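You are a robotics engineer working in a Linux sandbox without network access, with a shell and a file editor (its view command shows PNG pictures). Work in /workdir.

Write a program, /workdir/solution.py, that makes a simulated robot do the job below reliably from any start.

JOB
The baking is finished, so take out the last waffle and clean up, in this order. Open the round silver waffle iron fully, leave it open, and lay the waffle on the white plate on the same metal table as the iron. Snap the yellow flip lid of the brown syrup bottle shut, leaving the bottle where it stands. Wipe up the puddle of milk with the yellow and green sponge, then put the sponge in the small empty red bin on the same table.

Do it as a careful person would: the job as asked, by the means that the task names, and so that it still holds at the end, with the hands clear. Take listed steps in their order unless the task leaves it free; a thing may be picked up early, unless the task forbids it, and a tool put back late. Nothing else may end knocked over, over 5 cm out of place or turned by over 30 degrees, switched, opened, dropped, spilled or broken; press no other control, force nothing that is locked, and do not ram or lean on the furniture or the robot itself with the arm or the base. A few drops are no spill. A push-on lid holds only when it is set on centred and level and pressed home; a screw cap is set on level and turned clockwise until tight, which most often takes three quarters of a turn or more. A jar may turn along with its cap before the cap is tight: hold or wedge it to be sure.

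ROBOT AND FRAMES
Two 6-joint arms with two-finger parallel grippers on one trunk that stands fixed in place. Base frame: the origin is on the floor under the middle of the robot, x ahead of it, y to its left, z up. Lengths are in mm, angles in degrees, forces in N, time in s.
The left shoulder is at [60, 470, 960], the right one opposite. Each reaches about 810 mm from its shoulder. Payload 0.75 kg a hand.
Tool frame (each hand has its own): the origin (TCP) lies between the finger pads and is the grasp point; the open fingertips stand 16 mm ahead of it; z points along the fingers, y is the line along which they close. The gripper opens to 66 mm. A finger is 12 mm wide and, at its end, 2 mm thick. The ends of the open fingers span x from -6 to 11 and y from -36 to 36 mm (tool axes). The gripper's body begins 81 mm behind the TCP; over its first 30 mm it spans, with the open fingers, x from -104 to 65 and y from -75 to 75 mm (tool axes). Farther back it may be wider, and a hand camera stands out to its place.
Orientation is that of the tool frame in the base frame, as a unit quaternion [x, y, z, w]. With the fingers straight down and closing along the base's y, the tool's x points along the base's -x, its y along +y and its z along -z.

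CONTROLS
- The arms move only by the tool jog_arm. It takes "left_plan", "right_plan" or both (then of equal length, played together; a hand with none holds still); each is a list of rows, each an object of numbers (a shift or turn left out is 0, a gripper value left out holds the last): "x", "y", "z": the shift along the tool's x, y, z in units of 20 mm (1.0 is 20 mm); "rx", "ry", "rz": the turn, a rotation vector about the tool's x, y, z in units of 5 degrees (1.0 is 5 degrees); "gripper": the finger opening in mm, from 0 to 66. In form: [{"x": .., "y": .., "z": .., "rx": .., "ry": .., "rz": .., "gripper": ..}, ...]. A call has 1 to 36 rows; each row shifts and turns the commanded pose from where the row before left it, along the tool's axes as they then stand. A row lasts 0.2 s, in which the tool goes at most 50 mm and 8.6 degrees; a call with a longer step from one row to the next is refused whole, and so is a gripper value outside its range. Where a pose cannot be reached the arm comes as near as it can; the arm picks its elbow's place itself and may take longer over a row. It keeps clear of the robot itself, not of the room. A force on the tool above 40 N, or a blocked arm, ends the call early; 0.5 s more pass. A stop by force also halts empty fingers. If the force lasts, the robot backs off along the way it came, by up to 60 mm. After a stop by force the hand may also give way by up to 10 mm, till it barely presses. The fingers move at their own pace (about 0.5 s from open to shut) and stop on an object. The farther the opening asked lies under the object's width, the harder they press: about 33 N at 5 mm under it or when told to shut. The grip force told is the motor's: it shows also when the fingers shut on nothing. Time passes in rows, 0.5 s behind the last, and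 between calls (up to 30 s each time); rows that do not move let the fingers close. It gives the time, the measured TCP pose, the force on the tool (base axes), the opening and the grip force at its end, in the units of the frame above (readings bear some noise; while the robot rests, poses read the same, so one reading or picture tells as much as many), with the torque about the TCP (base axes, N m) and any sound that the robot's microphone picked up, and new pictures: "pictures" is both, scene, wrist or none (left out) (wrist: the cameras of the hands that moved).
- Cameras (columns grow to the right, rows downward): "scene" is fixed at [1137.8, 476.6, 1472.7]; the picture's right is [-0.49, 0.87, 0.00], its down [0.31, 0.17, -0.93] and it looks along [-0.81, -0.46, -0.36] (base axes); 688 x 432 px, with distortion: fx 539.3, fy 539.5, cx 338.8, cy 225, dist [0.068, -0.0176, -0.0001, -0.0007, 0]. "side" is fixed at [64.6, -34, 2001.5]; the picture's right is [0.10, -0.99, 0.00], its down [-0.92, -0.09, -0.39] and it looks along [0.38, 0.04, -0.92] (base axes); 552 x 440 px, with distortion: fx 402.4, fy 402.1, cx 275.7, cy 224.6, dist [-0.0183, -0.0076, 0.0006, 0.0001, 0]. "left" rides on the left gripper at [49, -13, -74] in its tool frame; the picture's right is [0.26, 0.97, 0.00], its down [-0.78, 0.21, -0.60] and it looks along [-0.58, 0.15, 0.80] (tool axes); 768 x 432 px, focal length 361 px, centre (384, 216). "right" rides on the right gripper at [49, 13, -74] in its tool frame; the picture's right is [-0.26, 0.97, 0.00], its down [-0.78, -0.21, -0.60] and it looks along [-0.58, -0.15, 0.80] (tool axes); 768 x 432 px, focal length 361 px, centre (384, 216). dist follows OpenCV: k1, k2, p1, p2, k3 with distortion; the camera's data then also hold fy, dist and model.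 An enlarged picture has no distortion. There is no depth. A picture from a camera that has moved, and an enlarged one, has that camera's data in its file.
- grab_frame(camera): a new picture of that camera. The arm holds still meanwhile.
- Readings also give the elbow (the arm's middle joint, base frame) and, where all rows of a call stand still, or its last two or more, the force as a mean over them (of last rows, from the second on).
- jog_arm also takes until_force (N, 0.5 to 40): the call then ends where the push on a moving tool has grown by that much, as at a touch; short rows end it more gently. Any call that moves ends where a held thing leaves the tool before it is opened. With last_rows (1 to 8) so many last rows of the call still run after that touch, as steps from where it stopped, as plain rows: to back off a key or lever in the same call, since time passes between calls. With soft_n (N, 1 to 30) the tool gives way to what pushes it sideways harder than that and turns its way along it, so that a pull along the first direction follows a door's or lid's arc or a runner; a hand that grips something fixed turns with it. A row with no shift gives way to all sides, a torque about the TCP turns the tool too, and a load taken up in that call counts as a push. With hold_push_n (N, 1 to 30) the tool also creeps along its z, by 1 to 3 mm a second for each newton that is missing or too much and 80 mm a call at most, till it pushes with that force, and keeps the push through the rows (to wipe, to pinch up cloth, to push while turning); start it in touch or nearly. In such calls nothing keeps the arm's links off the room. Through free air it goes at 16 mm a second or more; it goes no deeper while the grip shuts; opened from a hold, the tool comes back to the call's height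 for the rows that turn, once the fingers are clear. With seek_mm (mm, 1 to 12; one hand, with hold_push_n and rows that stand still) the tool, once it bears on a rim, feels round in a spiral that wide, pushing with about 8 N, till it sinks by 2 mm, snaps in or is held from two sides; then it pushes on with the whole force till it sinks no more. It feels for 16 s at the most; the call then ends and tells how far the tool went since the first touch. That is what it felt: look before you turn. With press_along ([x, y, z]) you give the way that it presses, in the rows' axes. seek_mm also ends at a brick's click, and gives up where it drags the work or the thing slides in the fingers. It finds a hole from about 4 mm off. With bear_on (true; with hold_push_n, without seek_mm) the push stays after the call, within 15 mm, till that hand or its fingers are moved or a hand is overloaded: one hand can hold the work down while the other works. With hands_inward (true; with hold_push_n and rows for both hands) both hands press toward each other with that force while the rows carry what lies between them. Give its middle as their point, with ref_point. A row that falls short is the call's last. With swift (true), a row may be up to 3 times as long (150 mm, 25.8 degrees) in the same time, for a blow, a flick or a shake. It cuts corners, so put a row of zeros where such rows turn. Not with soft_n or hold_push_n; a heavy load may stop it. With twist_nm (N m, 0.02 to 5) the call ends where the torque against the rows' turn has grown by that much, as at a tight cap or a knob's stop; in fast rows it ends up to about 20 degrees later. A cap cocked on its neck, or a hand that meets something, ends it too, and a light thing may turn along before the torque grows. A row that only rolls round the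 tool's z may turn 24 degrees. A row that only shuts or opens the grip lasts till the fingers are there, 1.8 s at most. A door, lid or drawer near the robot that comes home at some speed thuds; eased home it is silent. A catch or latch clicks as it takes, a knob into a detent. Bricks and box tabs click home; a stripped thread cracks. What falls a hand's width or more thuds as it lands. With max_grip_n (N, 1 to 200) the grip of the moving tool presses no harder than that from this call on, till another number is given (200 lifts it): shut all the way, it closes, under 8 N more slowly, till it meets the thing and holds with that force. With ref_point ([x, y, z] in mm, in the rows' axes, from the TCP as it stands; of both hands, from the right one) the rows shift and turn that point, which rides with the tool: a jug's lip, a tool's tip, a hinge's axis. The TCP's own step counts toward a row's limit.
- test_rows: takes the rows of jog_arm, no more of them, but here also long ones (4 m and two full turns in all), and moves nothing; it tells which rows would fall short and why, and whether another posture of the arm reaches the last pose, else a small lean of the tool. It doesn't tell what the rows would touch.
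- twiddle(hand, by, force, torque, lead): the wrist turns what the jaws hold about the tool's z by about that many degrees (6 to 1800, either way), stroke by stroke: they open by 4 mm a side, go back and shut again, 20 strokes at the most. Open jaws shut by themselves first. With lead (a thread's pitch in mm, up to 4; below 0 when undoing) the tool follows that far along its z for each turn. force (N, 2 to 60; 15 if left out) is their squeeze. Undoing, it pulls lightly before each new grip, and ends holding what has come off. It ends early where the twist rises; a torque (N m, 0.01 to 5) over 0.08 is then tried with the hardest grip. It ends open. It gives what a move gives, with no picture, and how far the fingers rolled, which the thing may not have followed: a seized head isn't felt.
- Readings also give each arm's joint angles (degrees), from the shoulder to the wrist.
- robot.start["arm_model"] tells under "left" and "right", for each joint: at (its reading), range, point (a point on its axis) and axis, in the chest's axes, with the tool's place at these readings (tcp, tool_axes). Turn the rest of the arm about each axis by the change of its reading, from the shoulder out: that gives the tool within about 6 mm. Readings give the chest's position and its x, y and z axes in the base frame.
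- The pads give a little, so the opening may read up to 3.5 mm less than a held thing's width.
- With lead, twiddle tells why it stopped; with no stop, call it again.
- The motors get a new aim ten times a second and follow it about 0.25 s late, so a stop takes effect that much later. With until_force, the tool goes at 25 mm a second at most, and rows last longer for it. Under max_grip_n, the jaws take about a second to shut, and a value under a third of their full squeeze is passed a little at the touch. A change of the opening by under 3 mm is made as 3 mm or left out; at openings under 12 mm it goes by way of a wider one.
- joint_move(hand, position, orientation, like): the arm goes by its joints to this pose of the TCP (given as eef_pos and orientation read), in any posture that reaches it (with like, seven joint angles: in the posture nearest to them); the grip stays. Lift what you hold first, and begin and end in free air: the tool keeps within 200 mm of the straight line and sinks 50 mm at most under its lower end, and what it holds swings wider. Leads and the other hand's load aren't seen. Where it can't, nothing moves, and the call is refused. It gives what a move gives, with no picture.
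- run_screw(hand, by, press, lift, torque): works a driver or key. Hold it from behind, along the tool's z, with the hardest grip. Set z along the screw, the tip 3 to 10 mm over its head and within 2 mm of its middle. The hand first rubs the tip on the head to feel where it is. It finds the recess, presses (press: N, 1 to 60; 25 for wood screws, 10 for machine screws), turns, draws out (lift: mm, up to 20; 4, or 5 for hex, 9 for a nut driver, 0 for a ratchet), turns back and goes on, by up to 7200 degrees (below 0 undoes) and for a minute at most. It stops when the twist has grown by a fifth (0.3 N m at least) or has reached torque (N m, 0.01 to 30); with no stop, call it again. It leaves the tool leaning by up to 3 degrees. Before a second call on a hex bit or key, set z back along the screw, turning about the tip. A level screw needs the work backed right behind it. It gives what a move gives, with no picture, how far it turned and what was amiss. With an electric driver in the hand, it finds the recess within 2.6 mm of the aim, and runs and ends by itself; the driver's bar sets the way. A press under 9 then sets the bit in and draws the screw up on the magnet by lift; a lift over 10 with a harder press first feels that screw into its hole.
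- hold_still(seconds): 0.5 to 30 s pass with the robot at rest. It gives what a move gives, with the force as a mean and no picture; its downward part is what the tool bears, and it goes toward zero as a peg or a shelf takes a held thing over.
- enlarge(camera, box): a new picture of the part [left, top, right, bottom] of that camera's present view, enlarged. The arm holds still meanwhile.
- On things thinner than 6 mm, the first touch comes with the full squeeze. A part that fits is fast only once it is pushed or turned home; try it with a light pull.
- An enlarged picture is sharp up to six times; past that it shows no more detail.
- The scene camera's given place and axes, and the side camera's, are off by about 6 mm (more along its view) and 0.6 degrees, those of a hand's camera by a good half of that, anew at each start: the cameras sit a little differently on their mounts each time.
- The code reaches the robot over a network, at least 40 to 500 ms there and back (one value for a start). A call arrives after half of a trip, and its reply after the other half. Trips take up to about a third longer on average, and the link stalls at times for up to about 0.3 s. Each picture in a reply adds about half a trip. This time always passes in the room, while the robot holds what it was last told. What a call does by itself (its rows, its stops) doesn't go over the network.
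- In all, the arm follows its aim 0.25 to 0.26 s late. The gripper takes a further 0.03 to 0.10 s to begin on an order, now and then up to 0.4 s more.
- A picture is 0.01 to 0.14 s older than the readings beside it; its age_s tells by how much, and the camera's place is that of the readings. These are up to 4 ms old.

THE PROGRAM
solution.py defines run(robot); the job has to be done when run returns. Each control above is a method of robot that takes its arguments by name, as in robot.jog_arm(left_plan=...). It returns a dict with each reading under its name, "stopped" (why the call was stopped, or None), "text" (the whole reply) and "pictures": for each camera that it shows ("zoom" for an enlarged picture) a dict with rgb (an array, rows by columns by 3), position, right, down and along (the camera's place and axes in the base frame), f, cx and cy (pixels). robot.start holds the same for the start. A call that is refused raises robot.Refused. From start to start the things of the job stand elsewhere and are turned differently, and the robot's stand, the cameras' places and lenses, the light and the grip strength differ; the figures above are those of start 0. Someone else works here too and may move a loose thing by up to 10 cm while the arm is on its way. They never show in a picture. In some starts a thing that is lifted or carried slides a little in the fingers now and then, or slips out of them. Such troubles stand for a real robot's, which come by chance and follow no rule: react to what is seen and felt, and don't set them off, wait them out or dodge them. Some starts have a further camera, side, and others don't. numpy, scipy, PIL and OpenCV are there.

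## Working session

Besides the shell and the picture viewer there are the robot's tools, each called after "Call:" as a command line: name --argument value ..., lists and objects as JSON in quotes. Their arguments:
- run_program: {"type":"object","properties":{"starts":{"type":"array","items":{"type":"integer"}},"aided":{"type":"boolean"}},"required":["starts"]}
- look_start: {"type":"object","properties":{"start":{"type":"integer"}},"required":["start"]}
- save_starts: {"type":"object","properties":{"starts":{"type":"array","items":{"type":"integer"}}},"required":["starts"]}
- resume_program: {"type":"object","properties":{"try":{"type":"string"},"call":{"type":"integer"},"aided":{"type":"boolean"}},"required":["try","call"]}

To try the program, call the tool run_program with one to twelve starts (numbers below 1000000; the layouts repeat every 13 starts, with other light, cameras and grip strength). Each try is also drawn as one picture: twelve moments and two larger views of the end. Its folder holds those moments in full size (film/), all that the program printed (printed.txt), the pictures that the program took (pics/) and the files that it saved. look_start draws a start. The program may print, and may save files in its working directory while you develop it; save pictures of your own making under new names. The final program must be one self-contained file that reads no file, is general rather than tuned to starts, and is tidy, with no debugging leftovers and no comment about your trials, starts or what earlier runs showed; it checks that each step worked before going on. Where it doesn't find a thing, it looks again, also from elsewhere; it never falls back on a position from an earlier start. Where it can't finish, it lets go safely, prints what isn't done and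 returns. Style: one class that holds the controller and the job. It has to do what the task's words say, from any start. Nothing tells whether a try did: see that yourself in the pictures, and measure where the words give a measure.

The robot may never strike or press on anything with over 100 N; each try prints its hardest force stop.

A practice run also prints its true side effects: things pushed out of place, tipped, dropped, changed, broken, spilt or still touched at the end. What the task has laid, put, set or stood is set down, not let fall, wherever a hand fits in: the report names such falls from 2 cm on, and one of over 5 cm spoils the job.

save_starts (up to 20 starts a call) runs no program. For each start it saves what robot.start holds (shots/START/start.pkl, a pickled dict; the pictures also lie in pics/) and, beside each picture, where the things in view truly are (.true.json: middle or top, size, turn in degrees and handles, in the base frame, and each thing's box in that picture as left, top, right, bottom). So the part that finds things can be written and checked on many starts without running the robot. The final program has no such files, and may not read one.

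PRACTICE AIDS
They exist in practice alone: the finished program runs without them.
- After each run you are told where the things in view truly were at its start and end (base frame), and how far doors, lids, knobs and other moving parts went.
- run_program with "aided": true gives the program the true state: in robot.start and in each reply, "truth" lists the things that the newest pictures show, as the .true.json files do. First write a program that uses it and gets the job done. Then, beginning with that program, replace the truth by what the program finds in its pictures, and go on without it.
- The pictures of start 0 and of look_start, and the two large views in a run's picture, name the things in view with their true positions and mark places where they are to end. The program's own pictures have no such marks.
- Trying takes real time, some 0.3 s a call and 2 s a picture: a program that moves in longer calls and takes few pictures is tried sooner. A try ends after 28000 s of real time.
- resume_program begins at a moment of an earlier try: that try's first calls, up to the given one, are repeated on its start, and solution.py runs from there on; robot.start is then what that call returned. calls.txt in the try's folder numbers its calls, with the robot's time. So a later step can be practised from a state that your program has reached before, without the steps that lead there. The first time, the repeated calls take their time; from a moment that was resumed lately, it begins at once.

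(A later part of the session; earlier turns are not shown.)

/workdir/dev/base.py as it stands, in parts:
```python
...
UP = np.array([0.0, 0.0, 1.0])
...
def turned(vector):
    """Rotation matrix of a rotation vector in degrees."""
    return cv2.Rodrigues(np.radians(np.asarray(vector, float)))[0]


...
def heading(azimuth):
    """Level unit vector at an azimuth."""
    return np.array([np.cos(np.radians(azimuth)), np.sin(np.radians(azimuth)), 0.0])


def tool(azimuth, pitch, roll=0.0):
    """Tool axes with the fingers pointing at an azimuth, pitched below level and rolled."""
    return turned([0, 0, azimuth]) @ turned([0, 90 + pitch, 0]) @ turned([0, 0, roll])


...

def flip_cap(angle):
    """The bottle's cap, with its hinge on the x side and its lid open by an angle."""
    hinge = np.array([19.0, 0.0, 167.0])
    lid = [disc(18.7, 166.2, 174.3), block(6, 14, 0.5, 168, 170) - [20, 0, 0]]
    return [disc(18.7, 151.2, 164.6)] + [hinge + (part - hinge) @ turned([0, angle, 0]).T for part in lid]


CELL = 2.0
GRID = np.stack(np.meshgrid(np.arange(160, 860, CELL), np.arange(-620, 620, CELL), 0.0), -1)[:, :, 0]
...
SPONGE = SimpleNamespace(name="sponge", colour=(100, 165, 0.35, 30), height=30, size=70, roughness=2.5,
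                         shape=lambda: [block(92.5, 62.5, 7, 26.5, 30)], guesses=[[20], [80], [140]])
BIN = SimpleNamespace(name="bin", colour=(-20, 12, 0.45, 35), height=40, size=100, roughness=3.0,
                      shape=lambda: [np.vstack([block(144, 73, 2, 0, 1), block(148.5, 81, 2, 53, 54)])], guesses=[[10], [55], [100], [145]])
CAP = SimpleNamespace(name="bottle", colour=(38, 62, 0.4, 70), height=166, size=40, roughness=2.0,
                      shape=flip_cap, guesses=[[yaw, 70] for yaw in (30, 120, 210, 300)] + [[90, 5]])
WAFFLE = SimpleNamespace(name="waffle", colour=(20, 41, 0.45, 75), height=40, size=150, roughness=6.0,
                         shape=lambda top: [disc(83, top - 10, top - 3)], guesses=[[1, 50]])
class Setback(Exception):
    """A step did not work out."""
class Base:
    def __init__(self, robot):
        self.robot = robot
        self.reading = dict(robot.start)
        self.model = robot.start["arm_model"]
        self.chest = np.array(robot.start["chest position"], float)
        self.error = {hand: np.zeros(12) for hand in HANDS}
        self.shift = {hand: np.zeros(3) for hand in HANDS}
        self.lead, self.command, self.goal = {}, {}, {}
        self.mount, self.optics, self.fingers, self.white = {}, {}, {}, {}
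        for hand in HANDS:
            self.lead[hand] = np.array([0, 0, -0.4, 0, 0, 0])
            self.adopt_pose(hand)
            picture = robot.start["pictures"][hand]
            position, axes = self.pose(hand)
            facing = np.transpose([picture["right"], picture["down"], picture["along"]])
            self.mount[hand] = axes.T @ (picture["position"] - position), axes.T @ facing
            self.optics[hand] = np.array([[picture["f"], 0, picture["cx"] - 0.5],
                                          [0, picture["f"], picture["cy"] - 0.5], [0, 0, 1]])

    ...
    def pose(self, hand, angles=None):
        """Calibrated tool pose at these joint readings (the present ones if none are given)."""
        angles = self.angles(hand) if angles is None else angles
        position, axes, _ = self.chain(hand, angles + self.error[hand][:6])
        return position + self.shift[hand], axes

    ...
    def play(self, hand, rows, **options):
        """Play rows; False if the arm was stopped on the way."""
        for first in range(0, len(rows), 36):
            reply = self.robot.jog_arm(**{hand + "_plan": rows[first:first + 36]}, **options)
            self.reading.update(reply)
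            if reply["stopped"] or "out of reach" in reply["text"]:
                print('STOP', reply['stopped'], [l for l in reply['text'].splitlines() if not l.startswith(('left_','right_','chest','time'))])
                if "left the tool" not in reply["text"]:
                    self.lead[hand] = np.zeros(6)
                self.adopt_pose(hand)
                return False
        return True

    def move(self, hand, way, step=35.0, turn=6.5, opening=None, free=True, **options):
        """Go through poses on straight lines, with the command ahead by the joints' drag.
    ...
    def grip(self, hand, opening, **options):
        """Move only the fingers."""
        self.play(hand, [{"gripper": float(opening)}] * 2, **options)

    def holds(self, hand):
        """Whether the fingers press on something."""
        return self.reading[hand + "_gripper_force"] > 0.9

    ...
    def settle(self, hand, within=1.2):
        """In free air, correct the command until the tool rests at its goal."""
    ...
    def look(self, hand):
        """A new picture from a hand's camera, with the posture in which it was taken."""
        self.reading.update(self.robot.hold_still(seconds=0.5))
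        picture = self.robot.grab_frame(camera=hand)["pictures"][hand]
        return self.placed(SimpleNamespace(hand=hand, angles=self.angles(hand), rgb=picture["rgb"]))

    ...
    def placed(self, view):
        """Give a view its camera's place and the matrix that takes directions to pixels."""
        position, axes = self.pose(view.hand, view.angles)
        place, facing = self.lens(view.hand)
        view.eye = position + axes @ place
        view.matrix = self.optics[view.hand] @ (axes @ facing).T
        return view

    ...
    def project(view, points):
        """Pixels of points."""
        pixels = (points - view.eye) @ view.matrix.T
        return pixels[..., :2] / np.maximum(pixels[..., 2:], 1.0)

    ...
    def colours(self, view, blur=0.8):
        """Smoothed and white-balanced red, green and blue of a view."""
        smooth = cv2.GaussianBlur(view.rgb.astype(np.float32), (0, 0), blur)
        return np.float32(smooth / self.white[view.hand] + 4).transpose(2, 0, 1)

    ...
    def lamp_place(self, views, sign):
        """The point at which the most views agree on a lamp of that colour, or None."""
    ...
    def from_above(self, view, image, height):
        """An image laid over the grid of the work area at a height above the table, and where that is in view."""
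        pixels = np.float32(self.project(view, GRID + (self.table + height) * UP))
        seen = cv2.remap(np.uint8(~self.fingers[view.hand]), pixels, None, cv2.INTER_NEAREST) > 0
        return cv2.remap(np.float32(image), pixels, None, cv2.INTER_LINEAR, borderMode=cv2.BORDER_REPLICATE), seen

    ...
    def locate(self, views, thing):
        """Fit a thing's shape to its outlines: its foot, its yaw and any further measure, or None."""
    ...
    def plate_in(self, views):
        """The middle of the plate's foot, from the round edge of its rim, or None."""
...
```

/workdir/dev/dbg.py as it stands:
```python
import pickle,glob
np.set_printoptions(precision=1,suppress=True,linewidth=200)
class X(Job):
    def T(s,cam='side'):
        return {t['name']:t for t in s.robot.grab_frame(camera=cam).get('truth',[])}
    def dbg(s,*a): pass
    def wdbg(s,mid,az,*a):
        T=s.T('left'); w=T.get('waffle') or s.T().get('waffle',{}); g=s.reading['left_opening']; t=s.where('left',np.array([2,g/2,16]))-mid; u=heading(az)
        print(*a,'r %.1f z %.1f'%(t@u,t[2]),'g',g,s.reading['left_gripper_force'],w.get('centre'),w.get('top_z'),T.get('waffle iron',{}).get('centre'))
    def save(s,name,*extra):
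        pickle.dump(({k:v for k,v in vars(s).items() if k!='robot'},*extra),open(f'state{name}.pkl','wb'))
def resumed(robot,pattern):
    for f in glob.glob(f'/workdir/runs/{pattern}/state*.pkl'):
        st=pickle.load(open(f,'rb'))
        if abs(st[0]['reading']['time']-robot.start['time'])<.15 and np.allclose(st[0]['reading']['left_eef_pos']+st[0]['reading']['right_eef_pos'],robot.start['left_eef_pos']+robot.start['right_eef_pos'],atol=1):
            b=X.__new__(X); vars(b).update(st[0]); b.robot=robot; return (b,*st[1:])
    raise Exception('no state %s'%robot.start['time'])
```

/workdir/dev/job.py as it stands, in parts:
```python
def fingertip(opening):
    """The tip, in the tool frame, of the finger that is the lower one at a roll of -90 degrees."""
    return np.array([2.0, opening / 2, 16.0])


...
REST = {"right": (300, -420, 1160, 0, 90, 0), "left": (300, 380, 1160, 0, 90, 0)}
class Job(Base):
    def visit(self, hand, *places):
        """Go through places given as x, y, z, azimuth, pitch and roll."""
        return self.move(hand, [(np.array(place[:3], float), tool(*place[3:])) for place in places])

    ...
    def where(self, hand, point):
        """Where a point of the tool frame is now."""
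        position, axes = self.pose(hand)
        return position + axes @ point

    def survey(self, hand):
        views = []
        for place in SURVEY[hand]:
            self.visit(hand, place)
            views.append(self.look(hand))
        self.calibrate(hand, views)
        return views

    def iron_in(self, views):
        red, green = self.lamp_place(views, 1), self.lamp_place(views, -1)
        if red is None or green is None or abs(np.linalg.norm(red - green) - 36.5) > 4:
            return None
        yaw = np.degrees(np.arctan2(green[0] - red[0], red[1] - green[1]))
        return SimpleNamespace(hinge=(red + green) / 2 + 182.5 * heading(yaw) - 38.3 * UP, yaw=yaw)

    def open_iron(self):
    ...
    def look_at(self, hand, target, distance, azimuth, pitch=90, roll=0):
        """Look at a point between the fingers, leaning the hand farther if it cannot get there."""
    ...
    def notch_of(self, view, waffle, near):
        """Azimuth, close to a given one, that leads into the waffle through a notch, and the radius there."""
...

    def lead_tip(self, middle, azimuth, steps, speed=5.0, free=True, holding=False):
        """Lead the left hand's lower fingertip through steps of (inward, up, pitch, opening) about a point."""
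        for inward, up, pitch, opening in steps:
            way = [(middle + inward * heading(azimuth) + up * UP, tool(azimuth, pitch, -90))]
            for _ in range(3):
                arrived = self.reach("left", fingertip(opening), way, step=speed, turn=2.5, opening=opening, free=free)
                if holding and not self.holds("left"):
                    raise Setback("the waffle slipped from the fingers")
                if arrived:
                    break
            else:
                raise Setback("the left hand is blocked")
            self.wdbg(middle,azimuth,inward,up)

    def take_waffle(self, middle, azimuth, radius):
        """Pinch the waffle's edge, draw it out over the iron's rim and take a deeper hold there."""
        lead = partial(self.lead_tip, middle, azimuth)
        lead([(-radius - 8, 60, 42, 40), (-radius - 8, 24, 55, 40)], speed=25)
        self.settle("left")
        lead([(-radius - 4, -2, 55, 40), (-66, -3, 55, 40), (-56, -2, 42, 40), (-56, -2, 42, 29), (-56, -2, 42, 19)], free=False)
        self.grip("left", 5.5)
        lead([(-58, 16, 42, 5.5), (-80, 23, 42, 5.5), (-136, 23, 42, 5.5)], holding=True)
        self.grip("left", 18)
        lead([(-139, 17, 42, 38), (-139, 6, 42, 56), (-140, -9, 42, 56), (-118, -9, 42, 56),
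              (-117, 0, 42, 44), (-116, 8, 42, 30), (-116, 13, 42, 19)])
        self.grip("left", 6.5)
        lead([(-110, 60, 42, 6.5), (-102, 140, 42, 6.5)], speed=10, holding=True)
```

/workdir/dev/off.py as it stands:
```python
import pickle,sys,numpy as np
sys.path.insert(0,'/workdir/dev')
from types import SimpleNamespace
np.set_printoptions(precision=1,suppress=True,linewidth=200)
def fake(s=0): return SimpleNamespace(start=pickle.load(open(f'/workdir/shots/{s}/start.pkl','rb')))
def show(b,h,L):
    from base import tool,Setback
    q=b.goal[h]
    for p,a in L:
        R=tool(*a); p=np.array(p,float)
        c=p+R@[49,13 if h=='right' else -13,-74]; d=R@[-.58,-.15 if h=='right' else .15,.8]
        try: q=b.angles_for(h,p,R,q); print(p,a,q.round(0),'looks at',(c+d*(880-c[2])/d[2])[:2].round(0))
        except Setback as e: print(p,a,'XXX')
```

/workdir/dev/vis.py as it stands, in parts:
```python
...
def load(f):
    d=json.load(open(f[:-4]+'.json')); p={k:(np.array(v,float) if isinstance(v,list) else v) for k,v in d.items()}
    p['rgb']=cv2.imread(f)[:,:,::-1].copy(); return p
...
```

```bash
cd /workdir && cat dev/c1.py dev/c3.py; ls -la /tmp/cal.pkl runs/01[57]*/*.pkl
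```

```text
from off import *
from base import *
import time
out=[];G=[]
for s in (4,7,10,21):
    d=pickle.load(open(f'/workdir/runs/017_start{s}/log.pkl','rb')); b=Base(SimpleNamespace(start=d['start']))
    y=[t for t in d['start']['truth'] if t['name']=='waffle iron lid'][0]['pivot'][1]; VV={}
    for h,n in(('right',13),('left',11)):
        V=[b.placed(SimpleNamespace(hand=h,angles=l['angles'],rgb=l['rgb'],lag=l['cmd']-l['angles'])) for l in d['log'] if l['hand']==h]
        t=time.time(); b.calibrate(h,V[:n]); [b.placed(v) for v in V]; VV[h]=V; g=[]
        for v in V[:14]:
            c=b.project(v,np.array([424,y,945.])); z=np.linalg.norm(v.eye-[424,y,945]); k=361*45/z/60
            g.append(cv2.warpAffine(v.rgb[:,:,::-1],np.array([[k,0,c[0]-60*k],[0,k,c[1]-60*k]]),(120,120),flags=cv2.WARP_INVERSE_MAP|cv2.INTER_LINEAR))
        G.append(np.hstack(g+[g[0]*0]*(14-len(g))))
    out.append((s,y,b,VV))
print(time.time()-t)
cv2.imwrite('/workdir/view/a.png',np.vstack(G)); pickle.dump(out,open('/tmp/cal.pkl','wb'))
from off import *
from base import *
import time
for s,y,b,VV in pickle.load(open('/tmp/cal.pkl','rb')):
    T={t['name']:t for t in pickle.load(open(f'/workdir/runs/017_start{s}/log.pkl','rb'))['start']['truth']}
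    for h,V in VV.items():
        b.shift[h]+=[423.5,y,944.3]-(b.lamp_place(V,1)+b.lamp_place(V,-1))/2; [b.placed(v) for v in V]
    b.table=850.; R=VV['right']; C=np.array(T['sponge']['corners']); e=max([C[1]-C[0],C[2]-C[1]],key=lambda v:np.hypot(*v[:2]))
    print(s,T['sponge']['centre'],round(np.degrees(np.arctan2(e[1],e[0]))%180),T['small bin']['centre'],T['small bin']['yaw'],T['side plate']['centre']); t=time.time()
    for th,i in ((SPONGE,2),(BIN,2),(CAP,3)): b.locate(R[:9],th); b.locate(R[i:i+1],th)
    b.plate_in(VV['left'][:5]); b.plate_in(VV['left'][1:2]);  print(time.time()-t)
for s in (4,21):
    st,V,T=pickle.load(open(f'/workdir/runs/018_start{s}/state.pkl','rb')); b=Base.__new__(Base); vars(b).update(st); b.table=b.iron.hinge[2]-56; print(b.iron.hinge-116*heading(b.iron.yaw))
    b.plate_in(V[:1]); w=b.locate(V[:3],WAFFLE); b.locate(V[1:2],WAFFLE); b.locate(V[3:4],WAFFLE)
    m,O=b.outlines(V[2:3],WAFFLE.colour,50,150); P=b.at_height(V[2],O[0][1],b.table+49)-w.foot; a=np.degrees(np.arctan2(P[:,1],P[:,0]))%360; r=np.hypot(P[:,0],P[:,1])
    print([(k,int(r[abs(a-k)<2].mean())) for k in range(60,200,4) if (abs(a-k)<2).any()])
-rw-r--r-- 1 agent agent 132640604 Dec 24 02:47 /tmp/cal.pkl
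-rw-r--r-- 1 agent agent  17721656 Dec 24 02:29 runs/015_start10/log.pkl
-rw-r--r-- 1 agent agent  17714114 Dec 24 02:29 runs/015_start16/log.pkl
-rw-r--r-- 1 agent agent  17715311 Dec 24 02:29 runs/015_start2/log.pkl
-rw-r--r-- 1 agent agent  17715902 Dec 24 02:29 runs/015_start21/log.pkl
-rw-r--r-- 1 agent agent  17716249 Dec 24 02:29 runs/015_start4/log.pkl
-rw-r--r-- 1 agent agent  17715897 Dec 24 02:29 runs/015_start7/log.pkl
-rw-r--r-- 1 agent agent  32500222 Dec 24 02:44 runs/017_start10/log.pkl
-rw-r--r-- 1 agent agent  32499903 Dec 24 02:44 runs/017_start21/log.pkl
-rw-r--r-- 1 agent agent  32499897 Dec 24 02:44 runs/017_start4/log.pkl
-rw-r--r-- 1 agent agent  32499898 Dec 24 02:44 runs/017_start7/log.pkl
```

```bash
cd /workdir/dev && cat > c5.py <<'E'
from off import *
from base import *
rows=[]
for s,y,b,VV in pickle.load(open('/tmp/cal.pkl','rb')):
    V=VV['right']; b.shift['right']+=[423.5,y,944.3]-(b.lamp_place(V,1)+b.lamp_place(V,-1))/2; [b.placed(v) for v in V]
    G=np.stack(np.meshgrid(np.arange(500,280,-.8),np.arange(-60,-320,-.8)+y,851.,indexing='ij'),-1)[:,:,0]
    rows.append(np.hstack([cv2.remap(v.rgb[:,:,::-1],np.float32(b.project(v,G)),None,cv2.INTER_CUBIC) for v in V[:5]]))
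cv2.imwrite('/workdir/view/a.png',np.vstack(rows))
E
python3 c5.py
```

```text
(no output)
```

View /workdir/view/a.png

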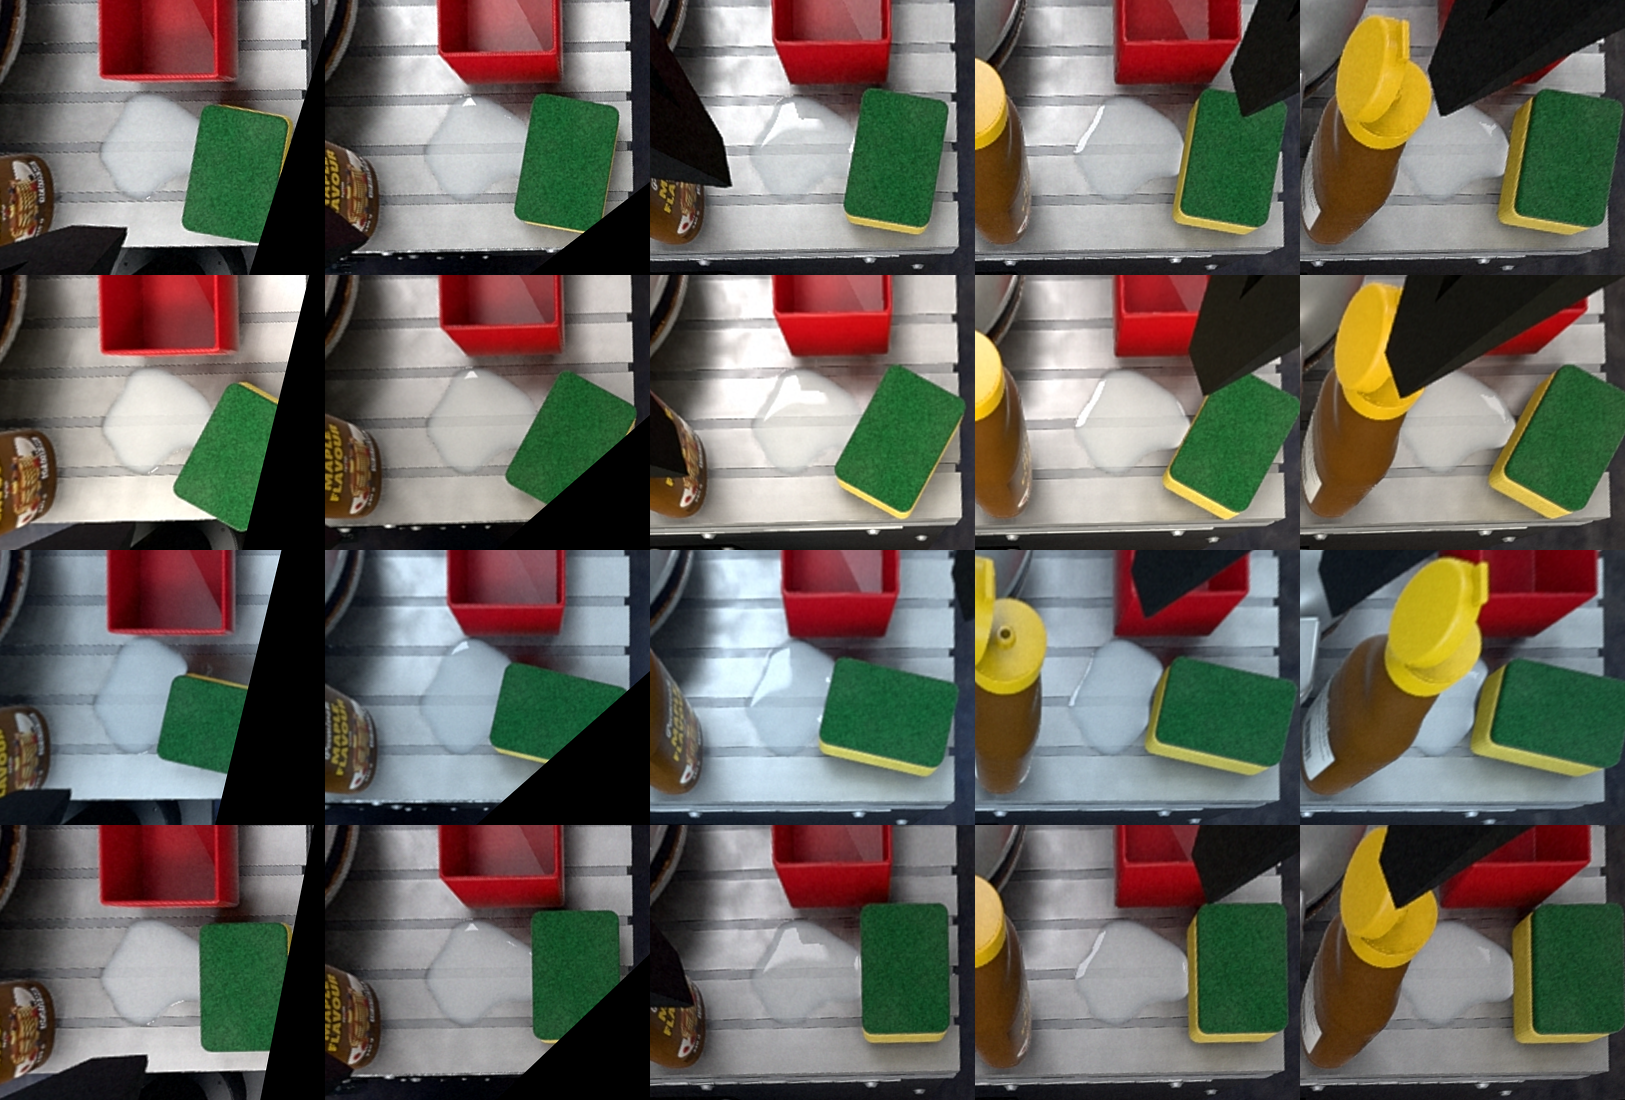

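```bash
cd /workdir/dev && cat > c6.py <<'E'
from off import *
from base import *
import warnings; warnings.simplefilter('ignore')
rows=[]
for s,y,b,VV in pickle.load(open('/tmp/cal.pkl','rb')):
    V=VV['right']; red,green=b.lamp_place(V,1),b.lamp_place(V,-1); b.table=(red+green)[2]/2-94.3
    layers=[]
    for v in V[:6]:
        c=b.colours(v,.6); light=np.log(c.mean(0))
        sm=b.colours(v,1.5); pale=(sm.max(0)<1.35*sm.min(0))&(sm.mean(0)>0.3*np.percentile(c,95))
        pale=cv2.erode(cv2.morphologyEx(np.uint8(pale),cv2.MORPH_CLOSE,np.ones((9,9))),np.ones((5,5)))
        L,seen=b.from_above(v,light,0.5); ok=np.float32(seen&(b.from_above(v,pale,0.5)[0]>.99))
        bl=lambda a:cv2.GaussianBlur(a,(0,0),3)
        layers.append(np.where(ok,L-bl(L*ok)/(bl(ok)+1e-6),np.nan))
    layers=np.array(layers); R=np.nanmedian(layers,0); R[np.isfinite(layers).sum(0)<2]=np.nan
    prof=np.nanmedian(R[70:230],0)
    im=lambda a:cv2.resize(np.uint8(np.clip(np.nan_to_num(128+900*a,nan=0),0,255))[70:270,50:230].T[::-1,::-1],None,fx=2,fy=2,interpolation=0)
    rows.append(np.vstack([im(R),im(np.gradient(R,axis=0)*4)]))
cv2.imwrite('/workdir/view/a.png',np.hstack(rows))
E
python3 c6.py
```

```text
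(no output)
```

View /workdir/view/a.png

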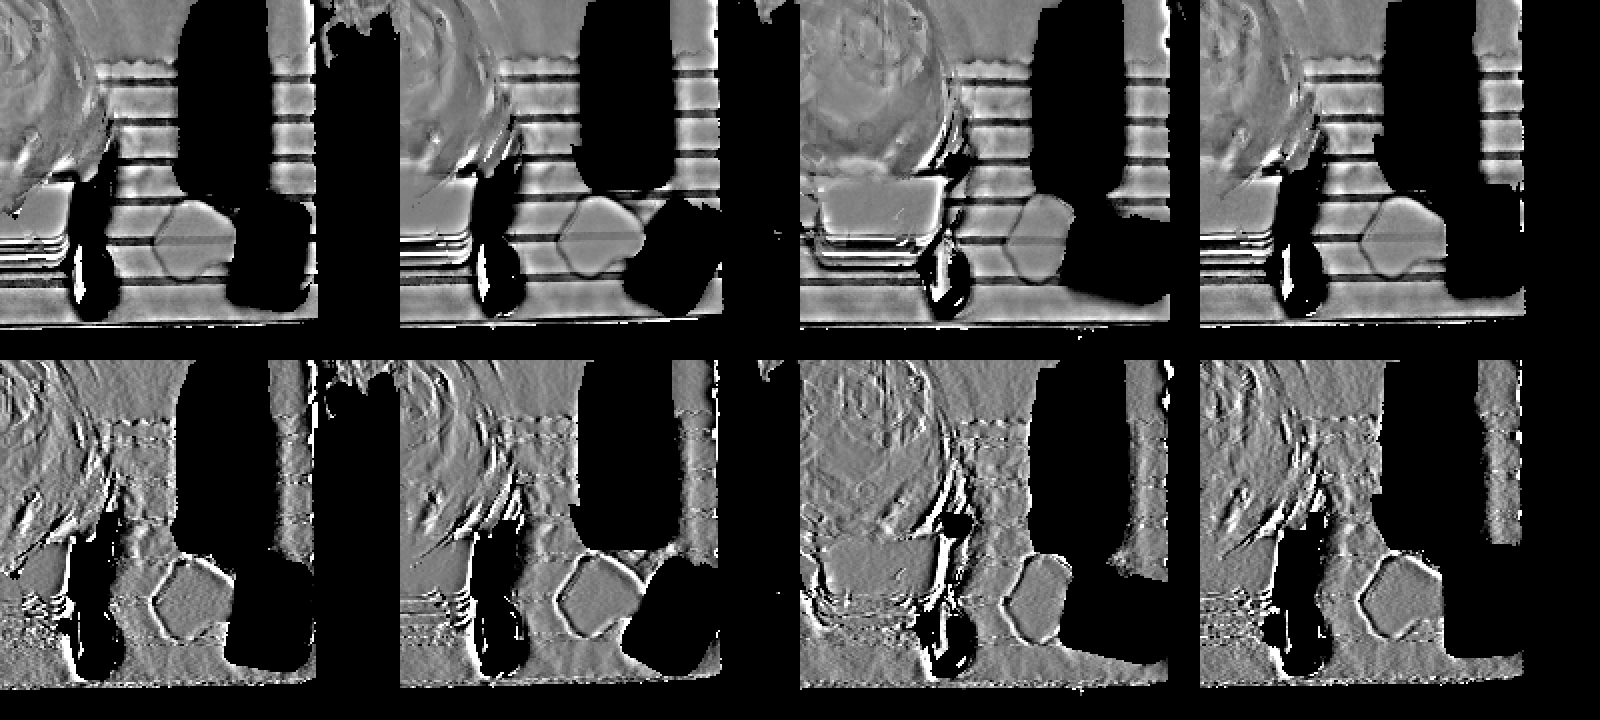

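```bash
cd /workdir/dev && cat >> base.py <<'E'

    def relief(self, views):
        """Fine light and dark marks on the table's pale surface that several views agree on; NaN elsewhere."""
        layers = []
        for view in views:
            smooth = self.colours(view, 1.5)
            pale = (smooth.max(0) < 1.4 * smooth.min(0)) & (smooth.mean(0) > 0.3 * np.percentile(smooth, 95))
            pale = cv2.erode(cv2.morphologyEx(np.uint8(pale), cv2.MORPH_CLOSE, np.ones((9, 9))), np.ones((5, 5)))
            light, seen = self.from_above(view, np.log(self.colours(view, 0.6).mean(0)), 0.5)
            seen &= self.from_above(view, pale, 0.5)[0] > 0.99
            around, weight = (cv2.GaussianBlur(np.float32(image), (0, 0), 3) for image in (light * seen, seen))
            layers.append(np.where(seen, light - around / (weight + 1e-6), np.nan))
        shared = np.isfinite(layers).sum(0) >= 2
        relief = np.full(shared.shape, np.nan, np.float32)
        relief[shared] = np.nanmedian(np.array(layers)[:, shared], 0)
        return relief

    def puddle_in(self, views, taken):
        """Points of the outlined smooth patch that hides the table's slots, away from taken places, or None."""
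        relief = self.relief(views)
        smooth = cv2.morphologyEx(np.uint8(relief > -0.035), cv2.MORPH_OPEN, round_patch(23))
        lined = cv2.dilate(np.uint8(relief < -0.025), round_patch(6))
        count, labels = cv2.connectedComponents(smooth)
        best, puddle = 0.3, None
        for patch in (labels == label for label in range(1, count)):
            points = GRID[patch] + self.table * UP
            outlined = lined[patch & (cv2.erode(np.uint8(patch), None) == 0)].mean()
            free = all(np.linalg.norm((points.mean(0) - middle)[:2]) > radius for middle, radius in taken)
            print('   patch',points.min(0)[:2],points.max(0)[:2],len(points)*4,outlined.round(2),free)
            if free and outlined > best and np.ptp(points, axis=0).max() < 150:
                best, puddle = outlined, points
        return puddle
E
python3 - <<'E'
s=open('base.py').read()
s=s.replace('''def flip_cap(''','''def round_patch(radius):
    """A round kernel on the grid of the work area."""
    return cv2.getStructuringElement(cv2.MORPH_ELLIPSE, (2 * int(radius / CELL) + 1,) * 2)


def flip_cap(''')
open('base.py','w').write(s)
E
cat > c6.py <<'E'
from off import *
from base import *
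import time
for s,y,b,VV in pickle.load(open('/tmp/cal.pkl','rb')):
    V=VV['right']; red,green=b.lamp_place(V,1),b.lamp_place(V,-1); b.table=(red+green)[2]/2-94.3; t=time.time()
    P=b.puddle_in(V[:5],[((red+green)/2+[66,0,0],150)]); print(s,(red+green)/2,P.mean(0),time.time()-t)
E
python3 c6.py
```

```text
   patch [ 558. -394.] [858. -18.] 82900 0.77 True
   patch [ 344. -312.] [ 418. -242.] 4184 0.95 True
   patch [ 464. -138.] [560. -16.] 8360 0.68 False
   patch [ 404. -102.] [468. -38.] 3172 0.76 False
   patch [564. -74.] [664.  36.] 6836 0.65 False
   patch [652. -76.] [858.  80.] 22488 0.88 True
   patch [292.   0.] [374. 176.] 11108 0.68 True
   patch [536.  40.] [604. 102.] 3372 0.57 True
   patch [564.  94.] [858. 372.] 52756 0.82 True
   patch [444. 114.] [488. 158.] 1604 0.47 True
   patch [634. 306.] [682. 352.] 1832 0.51 True
4 [420.7 -93.5 943.7] [ 380.3 -276.   849.4] 0.5525393486022949
   patch [ 746. -526.] [ 858. -446.] 6624 0.63 True
   patch [ 388. -398.] [858.  80.] 141880 0.79 True
   patch [ 346. -324.] [ 422. -244.] 4492 0.92 True
   patch [376.  34.] [500. 196.] 13156 0.63 True
   patch [560.  92.] [858. 370.] 66892 0.82 True
7 [422.6 -97.  942.7] [ 384.  -281.8  848.4] 0.577488899230957
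   patch [ 804. -532.] [ 858. -462.] 3200 0.6 True
   patch [ 560. -452.] [858. -78.] 80032 0.68 True
   patch [ 342. -348.] [ 422. -290.] 3504 0.91 True
   patch [ 462. -216.] [858.  20.] 48804 0.82 True
   patch [ 384. -170.] [468. -98.] 4352 0.8 False
   patch [274.  16.] [474. 208.] 28212 0.64 True
   patch [566.  34.] [858. 238.] 44984 0.83 True
   patch [686. 224.] [858. 304.] 10604 0.55 True
10 [ 421.6 -148.8  945.9] [ 381.5 -320.2  851.6] 0.5746731758117676
   patch [ 562. -402.] [858. -24.] 80516 0.76 True
   patch [ 346. -326.] [ 420. -246.] 4480 0.94 True
   patch [ 398. -176.] [858.  74.] 52364 0.78 True
   patch [284.  74.] [346. 216.] 7496 0.46 True
   patch [564.  88.] [858. 374.] 58404 0.84 True
   patch [390.  94.] [488. 244.] 11128 0.5 True
   patch [604. 240.] [654. 288.] 1988 0.59 True
   patch [640. 426.] [684. 472.] 1696 0.66 True
21 [ 423.  -100.5  943.8] [ 383.  -284.5  849.5] 0.5594778060913086
```

```bash
cd /workdir/dev && python3 - <<'E'
s=open('job.py').read()
a=s.index("    def lead_tip(")
s=s[:a]+'''    def lead_tip(self, middle, azimuth, steps, speed=5.0, free=True, holding=False):
        """Lead the left hand's lower fingertip through steps of (inward, up, pitch, opening) about a point."""
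        for inward, up, pitch, opening in steps:
            way = [(middle + inward * heading(azimuth) + up * UP, tool(azimuth, pitch, -90))]
            for _ in range(3):
                arrived = self.reach("left", fingertip(opening), way, step=speed, turn=2.5, opening=opening, free=free)
                if holding and not self.holds("left"):
                    raise Setback("the waffle slipped from the fingers")
                if arrived:
                    break
            else:
                raise Setback("the left hand is blocked")
            self.wdbg(middle,azimuth,inward,up)

    def bearing(self, hand, point):
        """Azimuth of a point from a hand's shoulder."""
        arm = point - self.chest - self.model[hand]["point"][0]
        return np.degrees(np.arctan2(arm[1], arm[0]))

    def draw_over_rim(self, middle, azimuth, radius):
        """Pinch the waffle's edge and draw it out over the iron's rim."""
        lead = partial(self.lead_tip, middle, azimuth)
        lead([(-radius - 8, 60, 42, 40), (-radius - 8, 24, 55, 40)], speed=25)
        self.settle("left")
        lead([(-radius - 4, -2, 55, 40), (-66, -3, 55, 40), (-56, -2, 42, 40), (-56, -2, 42, 29), (-56, -2, 42, 19)], free=False)
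        self.grip("left", 4.5, max_grip_n=4)
        lead([(-58, 16, 42, 4.5), (-80, 23, 44, 4.5), (-136, 23, 48, 4.5)], holding=True)
        self.grip("left", 18)
        lead([(-139, 16, 50, 38), (-146, 8, 50, 56)], free=False)
        return middle - 67 * heading(azimuth)

    def lift_waffle(self, middle):
        """Take a deep hold of the waffle where it hangs over, and lift it."""
        lead = partial(self.lead_tip, middle, self.bearing("left", middle) - 16)
        lead([(-93, -11, 42, 56), (-59, -11, 42, 56)])
        lead([(-58, -1, 42, 44), (-57, 7, 42, 30), (-57, 12, 42, 19)], free=False)
        self.grip("left", 6.5, max_grip_n=5)
        lead([(-52, 60, 42, 6.5), (-44, 138, 42, 6.5)], speed=10, holding=True)

    def lay_waffle(self, plate):
        lead = partial(self.lead_tip, plate, self.bearing("left", plate) - 18)
        lead([(0, 170, 42, 6.5), (0, 125, 42, 6.5), (-20, 95, 42, 6.5), (-44, 60, 42, 6.5), (-54, 30, 42, 6.5), (-54, 18, 42, 6.5)], speed=8, holding=True)
        self.grip("left", 18)
        lead([(-58, 13, 45, 34), (-70, 14, 55, 34), (-84, 19, 62, 34), (-98, 28, 62, 34), (-115, 70, 55, 34)], free=False)
        lead([(-120, 150, 60, 66)], speed=25)

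    def find(self, hand, thing, near, stations):
        views = [self.look_at(hand, near + thing.height * UP, *station) for station in stations]
        return self.locate(views, thing)

    def press_lid(self, cap):
        """Swing the bottle's lid down with the shut fingers and press it; whether it clicked."""
        back, axes = heading(cap.yaw), tool(cap.yaw, 90)

        def on_lid(angle):
            swing = turned(angle * np.cross(UP, back))
            return cap.foot + 19 * back + 167 * UP + swing @ (7.3 * UP - 28 * back) + min(angle / 8, 5) * back

        behind = on_lid(cap.measure + 20) + 14 * back
        self.reach("right", fingertip(0), [(behind + 70 * UP, axes), (behind, axes)], opening=0, step=20)
        self.settle("right"); self.bdbg(cap)
        self.sounds.clear()
        self.reach("right", fingertip(0), [(on_lid(angle), axes) for angle in np.linspace(cap.measure, 12, 5)], step=4, free=False); self.bdbg(cap)
        for depth in (0, 5, 10, 16, 23):
            self.reach("right", fingertip(0), [(on_lid(0) - depth * UP, axes)], step=3, free=False); self.bdbg(cap,depth)
            if "click" in self.sounds:
                break
        self.reach("right", fingertip(0), [(on_lid(0) + 15 * UP, axes)], step=4, free=False)
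        self.reach("right", fingertip(0), [(on_lid(0) + 80 * UP, axes)], opening=66)
        return "click" in self.sounds

    def take_sponge(self, sponge):
        for hover in (90, 42):
            azimuth = (sponge.yaw + 65) % 180 - 65
            axes, hold = tool(azimuth, 65), sponge.foot - 10 * heading(azimuth) + 14 * UP
            self.reach("right", fingertip(0), [(hold - (hover - 14) * axes[:, 2], axes)], opening=66, step=20)
            if hover == 90:
                sponge = self.locate([self.look("right")], SPONGE)
        self.settle("right"); self.sdbg('above')
        self.reach("right", fingertip(0), [(hold, axes)], step=5, free=False); self.sdbg('down')
        self.grip("right", 24, max_grip_n=10); self.sdbg('grip')
        self.reach("right", fingertip(0), [(hold + 70 * UP, axes)], step=12); self.sdbg('up')

    def carry_sponge(self, places, azimuth, pitch=65, **options):
        way = [(place - 10 * heading(azimuth) + 14 * UP, tool(azimuth, pitch)) for place in places]
        self.reach("right", fingertip(0), way, **options); self.sdbg('at',places[-1])

    def wipe(self, puddle, obstacles, depth):
        azimuth = self.iron.yaw + 90
        axes = turned([0, 0, azimuth])
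        low, high = (puddle @ axes).min(0), (puddle @ axes).max(0)
        middle, reach = (low + high) / 2, np.maximum((high - low) / 2 - [24, 8, 0], [12, 12, 0])
        loop = []
        for corner in ([-1, 1, 0], [1, 1, 0], [1, 0, 0], [1, -1, 0], [-1, -1, 0], [-1, 0, 0]):
            tries = [middle + corner * reach * [a, b, 0] for a in np.linspace(1, 0, 11) for b in np.linspace(1, 0, 21)]
            clear = [spot for spot in tries if not np.all(np.abs(obstacles @ axes - spot)[:, :2] < [46, 29], 1).any()]
            loop.append(axes @ min(clear or [middle], key=lambda spot: np.linalg.norm(spot - middle - corner * reach)))
        print(np.array(loop))
        start = (loop[0] + loop[-1]) / 2
        self.carry_sponge([start + 70 * UP], azimuth, step=15, turn=4)
        self.carry_sponge([start + 10 * UP], azimuth, step=12)
        for spot in [start] + loop + [loop[0], axes @ middle] + loop[::-1] + [start]:
            self.carry_sponge([spot - depth * UP], azimuth, step=7, free=False)
        self.carry_sponge([start + 70 * UP], azimuth, step=12)

    def bin_sponge(self, tub):
        azimuth = (tub.yaw + 45) % 180 - 45
        floor = tub.foot + 4 * UP
        self.carry_sponge([floor + 75 * UP], azimuth, step=15, turn=4)
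        self.carry_sponge([floor + 62 * UP], azimuth, step=6)
        self.settle("right")
        self.carry_sponge([floor + 35 * UP], azimuth, 72, step=6, free=False)
        self.carry_sponge([floor + 15 * UP], azimuth, 81, step=5, free=False)
        self.grip("right", 44); self.sdbg(44)
        self.grip("right", 54); self.sdbg(54)
        self.carry_sponge([floor + 27 * UP], azimuth, 81, step=4, opening=60, free=False)
        self.carry_sponge([floor + 40 * UP], azimuth, 81, step=4, opening=66, free=False)
        self.carry_sponge([floor + 130 * UP], azimuth, 75, step=15)
'''
open('job.py','w').write(s)
s=open('base.py').read()
s=s.replace('''            self.reading.update(reply)
''','''            self.reading.update(reply)
            self.sounds.update(str(reply.get("heard", "")).replace(",", " ").split())
''').replace('''        self.lead, self.command, self.goal = {}, {}, {}
''','''        self.lead, self.command, self.goal = {}, {}, {}
        self.sounds = set()
''')
open('base.py','w').write(s)
s=open('dbg.py').read()
s=s.replace("    def save(",'''    def bdbg(s,cap,*a):
        T=s.T('right'); print('B',*a,s.where('right',fingertip(0))-cap.foot,s.sounds,T.get('maple flavour bottle flip lid',{}).get('now'),[T.get('maple flavour bottle',{}).get(k) for k in('centre','tilt')],s.reading['right_ft_force'])
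    def sdbg(s,*a):
        T=s.T('right'); w=T.get('sponge',{}); print('S',*a,s.where('right',fingertip(0)),s.reading['right_opening'],s.reading['right_gripper_force'],w.get('centre'),w.get('top_z'),T.get('small bin',{}).get('centre'))
    def save(''')
open('dbg.py','w').write(s)
E
cat > e10.py <<'E'
def run(robot):
    b=X(robot)
    def quiet(mid,az,*a):
        g=b.reading['left_opening']; t=b.where('left',fingertip(g))-mid; print(*np.round(a),'r %.1f z %.1f'%(t@heading(az),t[2]),g,b.reading['left_gripper_force'])
    X.wdbg=staticmethod(quiet)
    V=b.survey('left'); il=b.iron_in(V); b.visit('left',REST['left'])
    S=b.survey('right'); b.iron=b.iron_in(S); b.shift['left']+=b.iron.hinge-il.hinge; b.table=b.iron.hinge[2]-56
    cap,sponge,tub=[b.locate(S[:9],t) for t in(CAP,SPONGE,BIN)]
    c=b.iron.hinge-116*heading(b.iron.yaw)
    puddle=b.puddle_in(S[:5],[(c,150)])
    b.open_iron(); b.visit('right',REST['right'])
    b.visit('left',(280,130,1150,-20,90,0)); plate=b.plate_in([b.look('left')])
    V=[b.look_at('left',c,300,-60,75,-10),b.look_at('left',c,230,-55,60,-70)]
    w=b.locate(V,WAFFLE); az,r=b.notch_of(V[1],w,-52)
    b.save('W',V,plate)
    try:
        b.lift_waffle(b.draw_over_rim(w.foot+40*UP,az,r)); b.lay_waffle(plate)
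    except Setback as e:
        print('SETBACK',e); p,a=b.pose('left'); b.move('left',[(p+[-20,20,100],a)],opening=66)
    V=[b.look_at('left',plate,330,-30,85)]; b.locate(V,WAFFLE); b.plate_in(V)
    b.visit('left',REST['left'])
    b.save('B',S[:6],cap,sponge,tub,puddle)
    cap=b.find('right',CAP,cap.foot,[(200,10,80),(170,70,88)])
    print('click',b.press_lid(cap))
    cap=b.find('right',CAP,cap.foot,[(170,70,88),(200,10,80)])
    b.save('S',S[:6],cap,sponge,tub,puddle)
E
cd ..; cat dev/base.py dev/job.py dev/dbg.py dev/e10.py > solution.py
```

```text
(no output)
```

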